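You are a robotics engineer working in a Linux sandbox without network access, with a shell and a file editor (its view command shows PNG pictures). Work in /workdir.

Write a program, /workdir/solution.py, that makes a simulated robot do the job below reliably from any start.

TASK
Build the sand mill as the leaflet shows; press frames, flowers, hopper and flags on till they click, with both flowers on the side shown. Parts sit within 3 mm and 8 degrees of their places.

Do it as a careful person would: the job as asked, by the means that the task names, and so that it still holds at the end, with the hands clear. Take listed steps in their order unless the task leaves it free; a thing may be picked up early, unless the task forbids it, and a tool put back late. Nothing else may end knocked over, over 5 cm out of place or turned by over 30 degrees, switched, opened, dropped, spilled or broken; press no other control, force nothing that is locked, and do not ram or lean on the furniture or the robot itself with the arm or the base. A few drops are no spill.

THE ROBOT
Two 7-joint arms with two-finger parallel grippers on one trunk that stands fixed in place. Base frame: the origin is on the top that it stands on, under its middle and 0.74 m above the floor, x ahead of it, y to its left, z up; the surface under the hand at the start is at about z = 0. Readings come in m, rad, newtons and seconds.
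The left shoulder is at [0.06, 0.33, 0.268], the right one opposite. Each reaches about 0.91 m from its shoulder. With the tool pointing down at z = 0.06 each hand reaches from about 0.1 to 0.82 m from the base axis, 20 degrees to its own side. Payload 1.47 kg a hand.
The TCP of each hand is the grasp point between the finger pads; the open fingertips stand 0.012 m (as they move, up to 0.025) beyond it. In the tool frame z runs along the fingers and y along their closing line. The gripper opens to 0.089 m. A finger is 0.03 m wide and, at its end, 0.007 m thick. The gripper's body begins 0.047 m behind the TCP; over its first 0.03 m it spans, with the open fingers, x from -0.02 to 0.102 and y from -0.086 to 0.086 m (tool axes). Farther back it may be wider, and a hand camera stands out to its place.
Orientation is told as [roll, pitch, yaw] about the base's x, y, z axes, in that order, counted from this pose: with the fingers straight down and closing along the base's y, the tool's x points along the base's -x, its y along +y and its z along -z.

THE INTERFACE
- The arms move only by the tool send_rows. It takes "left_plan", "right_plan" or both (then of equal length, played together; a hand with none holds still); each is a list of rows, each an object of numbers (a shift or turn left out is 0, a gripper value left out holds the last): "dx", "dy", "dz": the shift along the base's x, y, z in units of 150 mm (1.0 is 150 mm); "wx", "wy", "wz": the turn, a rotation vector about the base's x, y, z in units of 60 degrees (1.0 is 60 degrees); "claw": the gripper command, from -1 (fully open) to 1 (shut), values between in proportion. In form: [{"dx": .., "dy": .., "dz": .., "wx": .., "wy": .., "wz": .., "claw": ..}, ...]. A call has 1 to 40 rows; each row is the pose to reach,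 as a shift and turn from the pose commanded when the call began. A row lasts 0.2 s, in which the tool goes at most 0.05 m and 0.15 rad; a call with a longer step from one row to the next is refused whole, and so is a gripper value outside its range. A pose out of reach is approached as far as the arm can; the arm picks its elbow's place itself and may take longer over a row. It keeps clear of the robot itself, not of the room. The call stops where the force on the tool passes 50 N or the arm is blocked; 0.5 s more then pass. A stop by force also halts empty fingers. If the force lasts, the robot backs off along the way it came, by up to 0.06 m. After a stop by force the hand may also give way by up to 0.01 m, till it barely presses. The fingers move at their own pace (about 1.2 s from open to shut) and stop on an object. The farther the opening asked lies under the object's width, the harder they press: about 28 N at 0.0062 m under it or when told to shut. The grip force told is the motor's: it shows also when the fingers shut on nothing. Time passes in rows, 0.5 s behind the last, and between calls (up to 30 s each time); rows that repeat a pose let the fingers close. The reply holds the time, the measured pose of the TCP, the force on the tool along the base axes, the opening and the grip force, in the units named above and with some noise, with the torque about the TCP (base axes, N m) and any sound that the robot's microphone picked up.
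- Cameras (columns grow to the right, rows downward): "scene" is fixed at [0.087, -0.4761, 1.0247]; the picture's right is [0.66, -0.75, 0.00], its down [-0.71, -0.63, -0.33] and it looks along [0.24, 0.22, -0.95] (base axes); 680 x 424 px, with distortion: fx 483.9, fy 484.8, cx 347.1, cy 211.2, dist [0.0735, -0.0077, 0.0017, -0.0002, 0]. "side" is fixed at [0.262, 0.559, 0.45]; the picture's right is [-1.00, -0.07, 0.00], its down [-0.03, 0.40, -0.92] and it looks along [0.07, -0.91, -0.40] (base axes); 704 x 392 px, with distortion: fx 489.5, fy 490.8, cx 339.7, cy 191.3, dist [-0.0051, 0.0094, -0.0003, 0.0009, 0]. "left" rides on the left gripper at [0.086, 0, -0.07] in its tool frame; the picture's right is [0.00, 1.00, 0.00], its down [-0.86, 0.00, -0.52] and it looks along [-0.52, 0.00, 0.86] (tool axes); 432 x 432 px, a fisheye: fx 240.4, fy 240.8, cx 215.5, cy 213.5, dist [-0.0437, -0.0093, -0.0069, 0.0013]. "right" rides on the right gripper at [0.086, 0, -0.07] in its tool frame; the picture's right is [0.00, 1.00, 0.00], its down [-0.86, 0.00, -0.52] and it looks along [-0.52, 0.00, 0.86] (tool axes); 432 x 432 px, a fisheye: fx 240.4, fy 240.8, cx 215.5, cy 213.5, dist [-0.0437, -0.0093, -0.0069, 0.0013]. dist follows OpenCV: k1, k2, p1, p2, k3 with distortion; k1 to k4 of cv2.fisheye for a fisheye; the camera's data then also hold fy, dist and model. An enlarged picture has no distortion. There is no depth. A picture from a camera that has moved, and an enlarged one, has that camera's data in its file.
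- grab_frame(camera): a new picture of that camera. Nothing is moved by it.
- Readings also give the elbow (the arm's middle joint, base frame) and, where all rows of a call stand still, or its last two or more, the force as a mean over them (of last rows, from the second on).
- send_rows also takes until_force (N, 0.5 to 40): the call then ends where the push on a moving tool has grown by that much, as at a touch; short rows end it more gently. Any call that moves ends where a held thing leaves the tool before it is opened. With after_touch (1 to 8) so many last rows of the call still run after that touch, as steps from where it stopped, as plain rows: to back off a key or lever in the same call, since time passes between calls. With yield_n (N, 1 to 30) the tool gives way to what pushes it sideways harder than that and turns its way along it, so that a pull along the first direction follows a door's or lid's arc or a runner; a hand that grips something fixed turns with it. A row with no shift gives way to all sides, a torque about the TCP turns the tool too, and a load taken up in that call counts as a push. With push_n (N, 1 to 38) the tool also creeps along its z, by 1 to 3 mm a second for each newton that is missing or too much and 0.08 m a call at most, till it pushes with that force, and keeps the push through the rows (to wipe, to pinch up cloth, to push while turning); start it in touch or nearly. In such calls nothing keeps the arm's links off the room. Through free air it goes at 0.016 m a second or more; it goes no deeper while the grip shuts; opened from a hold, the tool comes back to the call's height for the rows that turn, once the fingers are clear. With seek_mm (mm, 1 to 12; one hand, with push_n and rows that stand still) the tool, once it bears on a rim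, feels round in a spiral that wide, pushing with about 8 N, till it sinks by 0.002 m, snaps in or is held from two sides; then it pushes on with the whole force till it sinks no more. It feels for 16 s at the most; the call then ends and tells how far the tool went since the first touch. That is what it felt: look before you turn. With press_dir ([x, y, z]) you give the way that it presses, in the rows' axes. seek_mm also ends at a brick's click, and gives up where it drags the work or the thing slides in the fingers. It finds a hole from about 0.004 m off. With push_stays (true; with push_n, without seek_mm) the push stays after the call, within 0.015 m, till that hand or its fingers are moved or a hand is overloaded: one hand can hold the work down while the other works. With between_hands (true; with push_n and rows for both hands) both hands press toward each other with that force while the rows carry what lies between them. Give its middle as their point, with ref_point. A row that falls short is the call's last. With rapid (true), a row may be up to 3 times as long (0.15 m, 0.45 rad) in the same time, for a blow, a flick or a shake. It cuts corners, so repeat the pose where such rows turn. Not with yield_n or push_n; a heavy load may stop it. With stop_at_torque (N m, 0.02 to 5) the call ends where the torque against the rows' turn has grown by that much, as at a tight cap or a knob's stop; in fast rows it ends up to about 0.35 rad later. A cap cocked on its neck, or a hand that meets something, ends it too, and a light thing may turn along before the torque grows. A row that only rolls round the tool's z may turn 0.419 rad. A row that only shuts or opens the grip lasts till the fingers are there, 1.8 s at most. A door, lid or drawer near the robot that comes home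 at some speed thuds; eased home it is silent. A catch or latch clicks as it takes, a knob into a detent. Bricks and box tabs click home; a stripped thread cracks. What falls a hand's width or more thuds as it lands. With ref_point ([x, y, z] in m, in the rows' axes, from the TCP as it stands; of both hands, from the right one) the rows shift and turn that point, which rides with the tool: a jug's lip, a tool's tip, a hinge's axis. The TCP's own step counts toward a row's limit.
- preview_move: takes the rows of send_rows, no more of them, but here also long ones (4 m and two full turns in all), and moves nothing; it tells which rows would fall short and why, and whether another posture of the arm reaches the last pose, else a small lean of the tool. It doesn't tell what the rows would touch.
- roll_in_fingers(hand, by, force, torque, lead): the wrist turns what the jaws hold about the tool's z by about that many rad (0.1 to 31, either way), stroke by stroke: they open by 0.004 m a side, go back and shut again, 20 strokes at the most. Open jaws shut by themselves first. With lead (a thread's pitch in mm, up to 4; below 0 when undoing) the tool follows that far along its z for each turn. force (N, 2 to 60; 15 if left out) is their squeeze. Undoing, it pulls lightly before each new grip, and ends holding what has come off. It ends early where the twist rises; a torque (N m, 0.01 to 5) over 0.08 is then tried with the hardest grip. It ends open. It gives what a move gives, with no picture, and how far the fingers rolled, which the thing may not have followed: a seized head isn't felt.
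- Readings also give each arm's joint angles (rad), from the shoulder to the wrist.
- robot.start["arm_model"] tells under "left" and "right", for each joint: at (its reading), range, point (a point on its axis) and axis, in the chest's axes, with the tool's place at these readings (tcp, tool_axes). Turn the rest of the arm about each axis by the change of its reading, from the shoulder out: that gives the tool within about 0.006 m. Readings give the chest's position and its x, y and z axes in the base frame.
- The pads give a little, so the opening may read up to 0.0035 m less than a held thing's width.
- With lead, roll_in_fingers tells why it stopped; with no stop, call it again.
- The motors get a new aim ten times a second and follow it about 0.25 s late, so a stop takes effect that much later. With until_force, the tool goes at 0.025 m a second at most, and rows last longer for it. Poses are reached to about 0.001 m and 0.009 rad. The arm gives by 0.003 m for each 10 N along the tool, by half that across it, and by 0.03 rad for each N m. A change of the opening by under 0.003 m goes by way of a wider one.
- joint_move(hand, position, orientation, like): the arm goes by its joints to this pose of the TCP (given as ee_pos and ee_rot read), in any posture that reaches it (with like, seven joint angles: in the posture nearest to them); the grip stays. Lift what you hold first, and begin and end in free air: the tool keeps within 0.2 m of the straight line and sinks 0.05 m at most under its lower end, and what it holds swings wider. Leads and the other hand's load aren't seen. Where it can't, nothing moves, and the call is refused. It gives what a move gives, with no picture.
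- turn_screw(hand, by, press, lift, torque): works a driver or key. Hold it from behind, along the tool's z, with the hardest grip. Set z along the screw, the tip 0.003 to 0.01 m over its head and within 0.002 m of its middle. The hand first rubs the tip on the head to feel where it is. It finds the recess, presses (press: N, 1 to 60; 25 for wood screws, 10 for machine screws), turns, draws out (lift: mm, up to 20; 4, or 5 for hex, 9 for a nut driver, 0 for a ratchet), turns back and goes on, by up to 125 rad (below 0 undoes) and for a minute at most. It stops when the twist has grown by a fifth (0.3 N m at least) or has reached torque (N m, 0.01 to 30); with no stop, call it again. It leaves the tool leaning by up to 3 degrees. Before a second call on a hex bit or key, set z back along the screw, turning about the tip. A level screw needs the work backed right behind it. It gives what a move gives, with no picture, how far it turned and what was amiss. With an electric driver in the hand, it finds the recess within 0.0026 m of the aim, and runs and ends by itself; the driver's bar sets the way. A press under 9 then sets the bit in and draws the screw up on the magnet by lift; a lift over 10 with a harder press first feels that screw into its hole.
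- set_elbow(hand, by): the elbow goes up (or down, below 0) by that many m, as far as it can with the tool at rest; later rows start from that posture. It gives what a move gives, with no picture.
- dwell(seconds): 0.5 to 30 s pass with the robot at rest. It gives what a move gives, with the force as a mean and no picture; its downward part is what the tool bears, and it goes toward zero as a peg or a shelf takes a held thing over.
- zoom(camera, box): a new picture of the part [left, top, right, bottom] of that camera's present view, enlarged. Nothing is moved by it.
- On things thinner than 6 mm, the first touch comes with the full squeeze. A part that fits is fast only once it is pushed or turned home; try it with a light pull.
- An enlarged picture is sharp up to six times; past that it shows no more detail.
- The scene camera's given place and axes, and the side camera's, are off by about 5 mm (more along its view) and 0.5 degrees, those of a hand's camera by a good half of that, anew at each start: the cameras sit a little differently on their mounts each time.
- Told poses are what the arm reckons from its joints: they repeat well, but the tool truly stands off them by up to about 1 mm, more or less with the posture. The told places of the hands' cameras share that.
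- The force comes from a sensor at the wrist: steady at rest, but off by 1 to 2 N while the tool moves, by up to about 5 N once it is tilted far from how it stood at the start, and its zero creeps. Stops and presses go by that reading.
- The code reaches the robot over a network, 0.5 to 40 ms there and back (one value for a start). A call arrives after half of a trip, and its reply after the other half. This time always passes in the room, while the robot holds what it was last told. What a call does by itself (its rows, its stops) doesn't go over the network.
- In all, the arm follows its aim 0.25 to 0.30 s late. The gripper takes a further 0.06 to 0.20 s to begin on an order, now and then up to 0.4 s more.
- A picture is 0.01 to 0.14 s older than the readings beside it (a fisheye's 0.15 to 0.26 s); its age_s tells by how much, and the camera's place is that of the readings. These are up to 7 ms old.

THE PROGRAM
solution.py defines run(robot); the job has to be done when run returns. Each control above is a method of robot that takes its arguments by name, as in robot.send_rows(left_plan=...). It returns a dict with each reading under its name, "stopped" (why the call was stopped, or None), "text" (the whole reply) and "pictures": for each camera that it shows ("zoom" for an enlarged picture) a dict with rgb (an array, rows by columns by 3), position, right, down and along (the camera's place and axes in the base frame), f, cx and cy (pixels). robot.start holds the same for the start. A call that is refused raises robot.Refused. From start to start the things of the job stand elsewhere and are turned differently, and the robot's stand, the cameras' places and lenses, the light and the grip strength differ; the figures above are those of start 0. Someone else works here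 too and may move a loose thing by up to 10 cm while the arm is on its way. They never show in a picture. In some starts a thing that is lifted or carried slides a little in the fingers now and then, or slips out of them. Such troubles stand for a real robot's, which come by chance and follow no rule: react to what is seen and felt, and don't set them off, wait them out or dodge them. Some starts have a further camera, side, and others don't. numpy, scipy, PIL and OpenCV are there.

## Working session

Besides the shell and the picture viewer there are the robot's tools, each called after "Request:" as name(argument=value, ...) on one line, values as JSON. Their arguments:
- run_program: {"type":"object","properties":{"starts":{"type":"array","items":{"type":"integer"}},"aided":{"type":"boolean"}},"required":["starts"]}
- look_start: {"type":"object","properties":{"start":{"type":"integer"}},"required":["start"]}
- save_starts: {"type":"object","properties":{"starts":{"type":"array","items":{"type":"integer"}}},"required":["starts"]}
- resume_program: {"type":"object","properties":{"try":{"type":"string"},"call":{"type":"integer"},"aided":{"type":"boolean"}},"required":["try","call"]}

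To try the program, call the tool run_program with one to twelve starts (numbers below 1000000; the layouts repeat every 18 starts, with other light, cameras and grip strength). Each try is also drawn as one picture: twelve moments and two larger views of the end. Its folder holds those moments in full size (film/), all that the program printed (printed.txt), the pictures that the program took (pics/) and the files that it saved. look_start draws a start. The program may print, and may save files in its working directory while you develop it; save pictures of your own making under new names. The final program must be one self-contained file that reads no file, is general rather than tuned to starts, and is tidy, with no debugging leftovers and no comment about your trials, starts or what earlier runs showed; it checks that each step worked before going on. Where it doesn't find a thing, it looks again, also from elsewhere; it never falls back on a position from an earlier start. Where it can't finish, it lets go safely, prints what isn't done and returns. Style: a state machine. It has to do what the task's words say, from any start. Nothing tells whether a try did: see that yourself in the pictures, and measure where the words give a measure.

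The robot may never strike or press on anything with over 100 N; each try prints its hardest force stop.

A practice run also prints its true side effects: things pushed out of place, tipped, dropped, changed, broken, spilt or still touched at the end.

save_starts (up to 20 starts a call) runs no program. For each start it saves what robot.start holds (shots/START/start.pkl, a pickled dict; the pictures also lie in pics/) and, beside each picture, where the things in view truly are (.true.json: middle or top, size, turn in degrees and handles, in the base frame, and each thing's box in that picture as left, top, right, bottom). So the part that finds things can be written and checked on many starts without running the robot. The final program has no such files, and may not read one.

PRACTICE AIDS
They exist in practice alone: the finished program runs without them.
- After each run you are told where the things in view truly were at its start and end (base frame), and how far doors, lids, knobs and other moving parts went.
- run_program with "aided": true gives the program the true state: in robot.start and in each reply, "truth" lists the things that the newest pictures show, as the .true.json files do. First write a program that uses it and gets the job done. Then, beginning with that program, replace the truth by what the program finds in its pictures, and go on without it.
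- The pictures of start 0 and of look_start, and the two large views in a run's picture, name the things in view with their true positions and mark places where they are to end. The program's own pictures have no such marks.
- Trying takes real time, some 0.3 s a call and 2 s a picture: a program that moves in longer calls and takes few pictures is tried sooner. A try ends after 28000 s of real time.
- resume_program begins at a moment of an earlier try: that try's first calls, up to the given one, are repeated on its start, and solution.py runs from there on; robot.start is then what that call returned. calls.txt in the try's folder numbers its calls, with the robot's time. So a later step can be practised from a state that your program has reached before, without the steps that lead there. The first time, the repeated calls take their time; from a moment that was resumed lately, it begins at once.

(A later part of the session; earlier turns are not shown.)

```bash
cd /workdir && wc -l src/*.py && cat src/e_arm.py src/h_world.py src/i_move.py
```

```text
   102 src/a_geom.py
    96 src/b_mesh.py
   178 src/c_parts.py
   257 src/d_view.py
   201 src/e_arm.py
   232 src/f_hand.py
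   266 src/g_find.py
   120 src/h_world.py
   171 src/i_move.py
   112 src/j_grasp.py
   337 src/k_plan.py
   211 src/l_look.py
   344 src/m_job.py
  2627 total
# ---------------------------------------------------------------------------
# The robot's shape and kinematics
# ---------------------------------------------------------------------------

WIDE_OPEN = 88.8 * MM
# Boxes in mm (x, y and z, each from and to). A finger's count from its pad's tip, the others from the TCP.
FINGER_BOXES = np.array([(-15, 15, 0, 7, -38, 0), (-9, 9, 0, 12, -38, -10), (-15, 15, 3, 19, -54, -38),
                         (-10, 10, 10, 34, -69, -48)])
PALM_BOXES = np.array([(-22, 22, -53, 53, -77, -47), (-32, 32, -53, 53, -110, -77), (-39, 39, -50, 50, -150, -110),
                       (66, 104, -16, 16, -100, -58), (30, 80, -6, 6, -120, -85)])
JOINT_GIVE = np.array([0.8, 0.8, 1.2, 1.4, 1.4, 1.2, 1.2]) * 1e-3   # rad for each N m
# Balls in the base frame (centre and radius) that hold the stand between the arms.
TRUNK_BALLS = np.array([(0, 0, 0.02, 0.055), (0, 0, 0.06, 0.055), (0, 0, 0.1, 0.045), (0.045, 0, 0.105, 0.04),
                        *((-0.015 - 0.012 * i, 0, 0.14 + 0.04 * i, 0.035) for i in range(16))])


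def tip_reach(width):
    """How far the fingertips stand beyond the TCP: their linkage swings on an arc."""
    return math.sqrt((55 * MM) ** 2 - (width / 2 - 8.9 * MM) ** 2) - 30 * MM


def fingers_mesh():
    """The open fingers as the hand's own camera sees them."""
    tip = tip_reach(WIDE_OPEN) / MM
    pads = prism(oblong(15, 3.5), tip - 36, tip).copies((0,), (-49.1, 49.1))
    return pads + prism(oblong(9, 2), tip - 36, tip - 10).copies((0,), (-54.6, 54.6))


FINGERS = Kind("fingers", "dark", fingers_mesh(), 2, [])


def gripper_boxes(width):
    """The gripper at that opening as boxes in the tool frame: n x 3 axes x (from, to)."""
    finger = FINGER_BOXES.reshape(-1, 3, 2) * MM + np.array([0, width / 2, tip_reach(width)])[:, None]
    other = finger.copy()
    other[:, 1] = -finger[:, 1, ::-1]
    links = np.array([(-10, 10), (-42, 42), (-85, -44)]) * MM + np.outer(EY, (-width / 2, width / 2))
    return np.concatenate([finger, other, [links], PALM_BOXES.reshape(-1, 3, 2) * MM])


def box_corners(boxes):
    return np.array([corner for box in boxes for corner in itertools.product(*box)])


def box_triangles(boxes, margin=0.0):
    return np.concatenate([
        prism(oblong(*(np.ptp(box[:2], axis=1) / 2 + margin)) + box[:2].mean(1), box[2, 0] - margin,
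              box[2, 1] + margin).triangles for box in boxes])


def box_balls(boxes, size):
    """Balls that fill the boxes, one for each cell of about that size."""
    balls = []
    for box in boxes:
        cells = np.ceil(np.ptp(box, axis=1) / size - 1e-6).astype(int)
        side = np.ptp(box, axis=1) / cells
        centres = box[:, 0] + (np.indices(cells).reshape(3, -1).T + 0.5) * side
        balls.append(np.c_[centres, np.full(len(centres), 0.42 * norm(side))])
    return np.concatenate(balls)


def box_distance(boxes, points):
    """For each point, the distance to the nearest box (below 0 inside)."""
    beyond = np.abs(points[:, None] - boxes.mean(2)) - np.ptp(boxes, axis=2) / 2
    return (np.linalg.norm(np.maximum(beyond, 0), axis=2) + np.minimum(beyond.max(2), 0)).min(1)


def balls_at(T, balls):
    """The balls at one pose or at many."""
    centres = balls[:, :3] @ T[..., :3, :3].swapaxes(-1, -2) + T[..., None, :3, 3]
    return np.concatenate([centres, np.broadcast_to(balls[:, 3:], centres[..., :1].shape)], -1)


def ball_gaps(a, b):
    """The gaps between two sets of balls: ... x len(a) x len(b)."""
    p, q = a[..., :3], b[..., :3].swapaxes(-1, -2)
    squares = (p * p).sum(-1, keepdims=True) + (q * q).sum(-2, keepdims=True) - 2 * p @ q
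    return np.sqrt(np.abs(squares)) - a[..., None, 3] - b[..., None, :, 3]


class Arm:
    """One arm's kinematics. Postures are arrays of seven angles, and may come many at once."""

    def __init__(self, model, chest):
        self.known = np.array(model["at"])
        self.limits = np.array(model["range"])
        self.limits[:2] = self.limits[:2].clip([[-2.1], [-1.45]], 2.1)   # beyond these the arm folds over its own shoulder
        self.limits[5, 0] = 0                                            # the wrist keeps to one side of straight
        self.points = apply(chest, model["point"])
        self.axes = unit(np.array(model["axis"]) @ chest[:3, :3].T)
        self.tool = chest @ pose(model["tcp"], Rotation.from_matrix(np.array(model["tool_axes"]).T).as_matrix())
        self.shoulder, self.mirror = self.points[1], np.sign(self.axes[0, 2])
        self._crosses = np.array([np.cross(np.eye(3), axis) for axis in self.axes])
        self._wrap_in_balls()

    def _wrap_in_balls(self):
        shoulder, upper, elbow, wrist, flange = self.points[[1, 2, 3, 5, 6]]
        rise, side, out, across = unit(upper - shoulder), *self.axes[[1, 3, 5]] * self.mirror
        fore = self.axes[4] * np.sign(self.axes[4] @ (wrist - elbow))
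        along = self.tool[:3, 2]
        balls = [(0, shoulder * [1, 1, 0] - 0.025 * EZ, 0.07)]
        balls += [(0, shoulder * [1, 1, share], 0.055) for share in np.linspace(0.15, 1, 7)]
        balls += [(1, shoulder + side * d, 0.06) for d in (0.04, 0.08)]
        balls += [(2, shoulder + rise * a + side * d, 0.056) for a, d in ((0.06, 0.075), (0.12, 0.045), (0.18, 0.005))]
        balls += [(3, upper - 0.06 * rise, 0.054), (3, elbow, 0.056), (3, elbow - 0.06 * out, 0.056)]
        balls += [(4, (elbow + wrist - 0.24 * fore) / 2 - 0.06 * out, 0.052), (4, wrist - 0.23 * fore - 0.025 * out, 0.052)]
        balls += [(5, wrist - fore * a - across * d, r) for a, d, r in (
            (0.19, 0, 0.045), (0.145, 0.005, 0.04), (0.1, 0.035, 0.037), (0.05, 0.06, 0.04), (0, 0.055, 0.046))]
        balls += [(6, wrist, 0.05), (6, (wrist + flange - 0.095 * along) / 2, 0.047)]
        balls += [(6, flange - along * a, 0.046) for a in (0.02, 0.055, 0.09)]
        self.links = np.array([link for link, _, _ in balls])
        self.centres = np.array([[*centre, 1] for _, centre, _ in balls])
        self.radii = np.array([radius for _, _, radius in balls])

    def motions(self, postures):
        """How the foot and each link have moved from the known posture: ... x 8 x 4 x 4."""
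        angles = (np.asarray(postures) - self.known)[..., None, None]
        joints = np.zeros(angles.shape[:-2] + (4, 4))
        joints[..., :3, :3] = np.sin(angles) * self._crosses + (1 - np.cos(angles)) * (self._crosses @ self._crosses)
        joints[..., :3, 3] = -np.einsum("...ij,...j->...i", joints[..., :3, :3], self.points)
        joints += np.eye(4)
        chain = [np.broadcast_to(np.eye(4), joints[..., 0, :, :].shape)]
        for i in range(7):
            chain.append(chain[-1] @ joints[..., i, :, :])
        return np.stack(chain, -3)

    def tool_at(self, postures):
        return self.motions(postures)[..., 7, :, :] @ self.tool

    def balls(self, postures):
        centres = np.einsum("...ij,...j->...i", self.motions(postures)[..., self.links, :, :], self.centres)
        centres[..., 3] = self.radii
        return centres

    def twists(self, links):
        """How the tool shifts and turns with each joint: ... x 7 x 6."""
        joints, tcp = links[..., :7, :3, :], (links[..., 7:, :, :] @ self.tool)[..., :3, 3]
        axes = (joints[..., :3] @ self.axes[..., None])[..., 0]
        points = (joints[..., :3] @ self.points[..., None])[..., 0] + joints[..., 3]
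        return np.concatenate([np.cross(axes, tcp - points), axes], -1)

    def give(self, posture, force, lever):
        """The shift and turn by which the tool yields to a force that acts so far from the TCP."""
        links = self.motions(posture)
        J, along = self.twists(links), (links[7] @ self.tool)[:3, 2]
        wrench = np.r_[force, np.cross(lever, force)]
        yielding = J.T @ (JOINT_GIVE * (J @ wrench)) + wrench * np.repeat([0.17 * MM, 0.022], 3)
        return yielding[:3] + 0.11 * MM * along * (along @ force), yielding[3:]

    def solve(self, goals, seeds, elbow_freedom=1.0):
        """Postures near the seeds that reach the goals, and which of them do so within the joints' ranges."""
        q = np.array(seeds, float)
        freedom = np.array([1, 1, elbow_freedom, 1, 1, 1, 1])
        for _ in range(14):
            links = self.motions(q)
            tools = links[:, 7] @ self.tool
            miss = np.c_[goals[..., :3, 3] - tools[:, :3, 3],
                         0.3 * rotvec(goals[..., :3, :3] @ tools[:, :3, :3].swapaxes(1, 2))]
            if np.abs(miss).max() < 1e-4:
                break
            J = self.twists(links) * np.repeat([1, 0.3], 3) * freedom[:, None]
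            step = (J @ np.linalg.solve(J.swapaxes(1, 2) @ J + 1e-4 * np.eye(6), miss[..., None]))[..., 0] * freedom
            q += step / np.maximum(1, np.abs(step).max(1, keepdims=True) / 0.7)
        q[:, ::2] = wrap(q[:, ::2])
        within = ((q > self.limits[:, 0] + 0.1) & (q < self.limits[:, 1] - 0.1)).all(1)
        return q, within & (np.abs(miss).max(1) < 1e-3)

    def follow(self, posture, poses):
        """The postures that rows through these poses lead to, or None if the arm cannot follow them."""
        path = [np.asarray(posture)]
        for T in poses:
            q, good = self.solve(T, path[-1:])
            if not good[0] or np.abs(q[0] - path[-1]).max() > 0.45:
                return None
            path.append(q[0])

    def strain(self, q):
        """How awkward postures are."""
        spare = np.minimum(q - self.limits[:, 0], self.limits[:, 1] - q)
        return (0.8 * np.abs(q[..., 2]) + 0.25 * np.abs(q[..., 4]) + 0.08 * np.abs(q[..., 6])
                + 3 * np.maximum(0, 0.4 - spare).sum(-1) + 1.5 * np.maximum(0, 1.1 - q[..., 3]))

    def choices(self, goals, elbows=(0, -0.7, 0.7)):
        """For each of many goals some postures, and their strains: infinite where they do not reach it."""
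        way = goals[:, :3, 3] - 0.2 * goals[:, :3, 2] - self.shoulder
        seeds = np.array([(heading(to) * self.mirror - 0.7 * elbow, 0, elbow, 2, roll, 1.2, 0)
                          for to in way for elbow in elbows for roll in (0, -1.6, 1.6)])
        goals = np.repeat(goals, 3 * len(elbows), 0)
        left_over = rotvec(self.tool_at(seeds)[:, :3, :3].swapaxes(1, 2) @ goals[:, :3, :3])[:, 2]
        seeds[:, 6] = left_over * np.sign(self.axes[6] @ self.tool[:3, 2])
        q, good = self.solve(goals, seeds, elbow_freedom=0.15)
        return q.reshape(len(way), -1, 7), np.where(good, self.strain(q), np.inf).reshape(len(way), -1)

    def postures(self, goal):
        """The different postures that reach the goal, the easiest first."""
        (q,), (strains,) = self.choices(goal[None], (0, -0.6, 0.6, -1.2, 1.2))
        q = q[np.argsort(strains)[:np.isfinite(strains).sum()]]
        return q[~np.tril(np.abs(q[:, None] - q).max(2) < 0.3, -1).any(1)]


# ---------------------------------------------------------------------------
# What stands where
# ---------------------------------------------------------------------------

def best_run(values):
    """First and last index of the run of values with the greatest sum."""
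    sums = np.r_[0, np.cumsum(values)]
    end = int(np.argmax(sums - np.minimum.accumulate(sums)))
    return int(np.argmin(sums[:end + 1])), end - 1


def table_corners(views):
    """The least and the greatest x and y of the table's top."""
    xs, ys = np.arange(-0.4, 1.0, 4 * MM), np.arange(-1.3, 1.3, 2 * MM)
    labels = np.array([view.read(view.labels, lattice(xs, ys, [0])[:, :, 0], COLOURS.index("dark")) for view in views])
    wood, wall = ((labels == COLOURS.index(name)).sum(0) for name in ("wood", "other"))
    table = 2 * wood > wall
    right, left = best_run(table[(xs > 0.1) & (xs < 0.6)].mean(0) - 0.2)
    near, far = best_run(table[:, right:left].mean(1) - 0.1)
    return np.array([xs[near], ys[right]]), np.array([xs[far], ys[left]])


@dataclass(eq=False)
class Seat:
    """A part's place in the mill."""

    kind: Kind
    local: np.ndarray   # its pose in the base's frame
    bearers: list       # the seats of the parts that guide and bear it
    free: float         # so far out of the seat it is free of them
    drop: float = 0.0   # so far out it is let go; with 0 it is pressed in till it clicks
    filled: bool = False

    @property
    def clicks(self):
        return bool(self.bearers) and not self.drop

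    @property
    def backed(self):
        """Whether pressing the part in would shove or tip the mill, were it not for the other hand."""
        return self.kind in (FLOWER, FLAG)


def leaflet_seats():
    """The seats in the leaflet's order. The base's sockets are on its +y side, and the flowers go on +x."""
    seats = []

    def add(kind, place, bearers, free, drop=0, axes=np.eye(4)):
        seats.append(Seat(kind, pose(np.array(place) * MM) @ axes, bearers, free * MM, drop * MM))
        return seats[-1]

    across, level = turn(EZ * 90 * DEG), turn(EY * 90 * DEG)
    base = add(BASE, (0, 0, 0), [], 0)
    lower = [base] + [add(TALL_FRAME, (x, 0, 16), [base], 10, axes=across) for x in (-30, 30)]
    big_wheel = add(BIG_WHEEL, (0, 0, 55.6), lower, 51, 11, level)
    floor = add(FLOOR, (0, 0, 95.8), lower, 7.5, 5.5)
    upper = [floor] + [add(SHORT_FRAME, (x, 0, 107.8), [floor], 10, axes=across) for x in (-30, 30)]
    small_wheel = add(SMALL_WHEEL, (0, 0, 138.6), upper, 42, 11, level)
    roof = add(ROOF, (0, 0, 169.7), upper, 7.5, 5.5)
    add(FLOWER, (38, 0, 55.6), [big_wheel], 10, axes=level)
    add(FLOWER, (38, 0, 138.6), [small_wheel], 10, axes=level)
    hopper = add(HOPPER, (0, 0, 176.7), [roof], 9)
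    add(RAKE, (62, 40, 5), [base], 23, 6)
    add(SPADE, (-62, 40, 5), [base], 23, 6)
    add(FLAG, (42, 0, 181.7), [roof, hopper], 9)
    add(FLAG, (-42, 0, 181.7), [roof, hopper], 9)
    add(SIEVE, (0, 0, 212), [roof, hopper], 12, 3)
    return seats


class World:
    """The table, with walls at its right and far edges, and the things on it."""

    def __init__(self, views):
        for view in views:
            view.balance()
        self.low, self.high = table_corners(views)
        self.ground = 0.29   # all below is taken as filled until it has been looked at
        self.site = None     # where the mill is built
        self.seats = leaflet_seats()
        self.loose, self.fixtures = [], []
        self.clutter = np.zeros((0, 3))

    def but(self, **changes):
        world = copy.copy(self)
        vars(world).update(changes)
        return world

    def without(self, *parts):
        return self.but(loose=[part for part in self.loose if part not in parts])

    def before(self, seat):
        """The world with the mill built up to that seat."""
        return self.but(seats=[replace(earlier, filled=True) for earlier in self.seats[:self.seats.index(seat)]])

    def seated(self, seat):
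        return Part(seat.kind, self.site @ seat.local)

    def way_out(self, seat):
        return self.site[:3, 0] if seat.kind is FLOWER else EZ

    @property
    def mill(self):
        return [self.seated(seat) for seat in self.seats if seat.filled]

    @property
    def open_seats(self):
        return [seat for seat in self.seats if not seat.filled]

    @property
    def things(self):
        return self.mill + self.loose + self.fixtures

    def points(self):
        return np.concatenate([self.clutter] + [part.skin for part in self.things])

    def wall_gaps(self, points):
        return np.minimum(points[..., 1] - self.low[1], self.high[0] - points[..., 0])


# ---------------------------------------------------------------------------
# Free ways for the arms
# ---------------------------------------------------------------------------

JOINT_LEVERS = np.array([0.5, 0.55, 0.45, 0.45, 0.25, 0.28, 0.1])   # about how far each joint swings things


class Space:
    """The room that one arm has, as things stand now."""

    def __init__(self, world, hand, avoid=np.zeros((0, 4))):
        self.world, self.hand, self.arm = world, hand, hand.arm
        points = world.points()
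        self.things = cKDTree(np.r_[points[spread(points, 7 * MM)], [-EZ]])
        self.avoid = np.r_[TRUNK_BALLS - (0, 0, 0, 8 * MM), hand.other.arm.balls(hand.other.posture)[self.arm.links == 0], avoid]
        self.tool = hand.tool_balls(hand.width)

    def gaps(self, postures, at_work=False):
        """For each posture, the least gaps beyond the margins, kind by kind. At work the gripper may be near things."""
        links = np.r_[self.arm.links, np.full(len(self.tool), 7)]
        balls = np.concatenate([self.arm.balls(postures), balls_at(self.arm.tool_at(postures), self.tool)], 1)
        outer = balls[:, (links >= 3) & (links < (7 if at_work else 8))]
        centres, radii = outer[..., :3], outer[..., 3] + (12 if at_work else 21) * MM
        upper = balls[:, links == 2]
        gaps = [self.world.wall_gaps(centres) - radii,
                self.world.wall_gaps(upper[..., :3]) - upper[..., 3] - 8 * MM,
                centres[..., 2] - radii - self.world.ground,
                np.minimum(self.things.query(centres, distance_upper_bound=0.1)[0] - radii, 1),
                ball_gaps(balls[:, links >= 2], self.avoid).min(2) - 24 * MM,
                ball_gaps(balls[:, links >= 5], balls[:, links <= 2]).min(2) - (32 if at_work else 25) * MM,
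                ball_gaps(balls[:, links == 7], balls[:, (links == 3) | (links == 4)]).min(2) - 20 * MM]
        return np.stack([kind.min(1) for kind in gaps], 1)

    def spare(self, postures, at_work=False):
        return self.gaps(postures, at_work).min(1)

    def strains(self, goals):
        """For each of many poses, the strain of the easiest free posture."""
        postures, strains = self.arm.choices(goals)
        reached = np.isfinite(strains)
        strains[reached] += np.where(self.spare(postures[reached]) > 0, 0, np.inf)
        return strains.min(1)

    def passable(self, a, b, allowances):
        """Whether the straight way between two postures is free. At its ends it may be as tight as allowed."""
        length = norm((b - a) * JOINT_LEVERS)
        along = np.linspace(0, length, 2 + int(length / 0.015))
        least = np.clip(1.3 - np.c_[along, length - along] / 0.08, 0, 1) @ allowances
        least = np.maximum(least, allowances.min(0))
        postures = np.linspace(a, b, len(along))
        return all((self.gaps(postures[part]) >= least[part]).all() for part in (slice(None, None, 5), slice(None)))

    def route(self, goal):
        """Postures to pass on a free way to the goal posture, or None."""
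        ends = np.array([self.hand.posture, goal])
        allowances = np.minimum(self.gaps(ends) - 3 * MM, 0)
        if self.passable(*ends, allowances):
            return [goal]
        nodes = np.r_[ends, self.byways(ends)]
        allowances = np.pad(allowances, ((0, len(nodes) - 2), (0, 0)))
        lengths = np.linalg.norm((nodes[:, None] - nodes) * JOINT_LEVERS, axis=2) + 0.12
        lengths[0, 1] = lengths[1, 0] = 0
        free = set()
        for _ in range(1200):
            before = dijkstra(lengths, indices=0, return_predecessors=True)[1]
            way = [1]
            while way[0] > 0:
                way.insert(0, before[way[0]])
            if way[0] < 0:
                break
            for i, j in zip(way, way[1:]):
                if (i, j) not in free and not self.passable(nodes[i], nodes[j], allowances[[i, j]]):
                    lengths[i, j] = lengths[j, i] = 0
                    for k in {i, j} - {0, 1}:
                        lengths[k] *= 1.1
                    break
                free.add((i, j))
            else:
                return list(nodes[way[1:]])
        return None

    def byways(self, ends):
        """Free postures above, behind and between two postures."""
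        tools = self.arm.tool_at(ends)
        raised = [(moved(T @ shift(z=-back), EZ * rise), q) for T, q in zip(tools, ends)
                  for back in (0, 0.05, 0.12) for rise in (0.02, 0.07, 0.14, 0.24)]
        postures, good = self.arm.solve(*map(np.array, zip(*raised)))
        spreads = np.linspace(0.02, 0.4, 500)[:, None] / np.maximum(JOINT_LEVERS, 0.3)
        scattered = ends[0] + RANDOM.random((500, 1)) * (ends[1] - ends[0]) + RANDOM.normal(size=(500, 7)) * spreads
        scattered = np.clip(scattered, self.arm.limits[:, 0] + 0.15, self.arm.limits[:, 1] - 0.15)
        postures = np.r_[postures[good], scattered]
        places = self.arm.tool_at(postures)[:, :3, 3]
        postures = postures[(self.spare(postures) > 5 * MM) & (places[:, 0] > self.world.low[0]) & (places[:, 2] < 0.6)]
        return np.r_[postures[:60], RANDOM.permutation(postures[60:])[:60]]

    def path(self, posture, poses, allowance):
        """The postures that rows through the poses lead to from a first one, or None if they are not free."""
        path = self.arm.follow(posture, [T for A, B in zip(poses, poses[1:]) for T in line(A, B, 0.03, 0.2)])
        return path if path is not None and self.spare(path, at_work=True).min() > -allowance else None

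    def work(self, poses, allowance=0.0):
        """The easiest postures in which rows lead through the poses, or None."""
        postures = self.arm.postures(poses[0])
        paths = (self.path(posture, poses, allowance) for posture in postures[self.spare(postures, at_work=True) > -allowance])
        return next((path for path in paths if path is not None), None)


def hop(hand, start, end, goal, splits=4):
    """Go straight from one posture to another: by the joints, in halves if need be, or at last by rows."""
    places = hand.arm.tool_at(np.linspace(start, end, 9))[:, :3, 3]
    bulge = np.linalg.norm(places - np.linspace(places[0], places[-1], 9), axis=1).max()
    short = not splits or norm((end - start) * JOINT_LEVERS) < 0.08
    if short or bulge < 0.12 and places[[0, -1], 2].min() - places[:, 2].min() < 0.03:
        with contextlib.suppress(Refusal):
            return hand.jump(end, goal)
    if short:
        return hand.glide(goal, 25 * MM)
    middle = (start + end) / 2
    hop(hand, start, middle, hand.arm.tool_at(middle), splits - 1)
    return hop(hand, middle, end, goal, splits - 1)


def travel(world, hand, posture, goal):
    """Take a hand round everything to the goal pose in about that posture. Tells whether there was a way."""
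    route = Space(world, hand, hand.other.balls()).route(posture) or []
    for node in route:
        hop(hand, hand.posture, node, goal if node is route[-1] else hand.arm.tool_at(node))
    return bool(route)


def visit(world, hand, goals, avoid=np.zeros((0, 4))):
    """Take a hand to the first of the goals that it can get to in free air. Tells whether there was one."""
    space = Space(world, hand, np.r_[hand.other.balls(), avoid])
    for goal in goals:
        postures = hand.arm.postures(goal)
        if any(travel(world, hand, posture, goal) for posture in postures[space.spare(postures) > 3 * MM][:2]):
            return True
    return False


def perches(world, hand):
    """Poses high up on a hand's own side, from which it overlooks the mill if it can."""
    target = world.site[:3, 3] + 0.08 * EZ
    poses = [hand.looking(target, azimuth, elevation, distance) for distance in (0.38, 0.48, 0.58)
             for elevation in (40, 55) for azimuth in (-80, -55, -105, -30)]
    return poses + [moved(TOOL_DOWN, hand.arm.shoulder + (x, y, 0.15)) for y in (0, 0.15) for x in (0.3, 0.4, 0.2)]


def make_way(world, hand, balls):
    """Take a hand out of the room that the balls need. Tells whether it is out."""
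    if ball_gaps(hand.balls()[np.sum(hand.arm.links < 2):], balls).min() > 28 * MM:
        return True
    return hand.exit is None and visit(world, hand, perches(world, hand), balls)


def reach(world, hand, poses):
    """Take a hand to the first of the poses so that rows lead through the others. Returns the postures on that way."""
    space = Space(world, hand)
    path = next((path for allowance in (0, 4 * MM) if (path := space.work(poses, allowance)) is not None), None)
    if path is None or not make_way(world, hand.other, hand.balls(path)):
        raise Trouble(f"no room to work for the {hand.name} hand")
    if not travel(world, hand, path[0], poses[0]):
        make_way(world, hand.other, hand.balls(np.r_[np.linspace(hand.posture, path[0], 6), path]))
        if not travel(world, hand, path[0], poses[0]):
            raise Trouble(f"no free way for the {hand.name} arm")
    path = space.path(hand.posture, poses, allowance=8 * MM)
    if path is None:
        raise Trouble(f"the {hand.name} arm arrived in a posture that leaves it no room")
    return path
```

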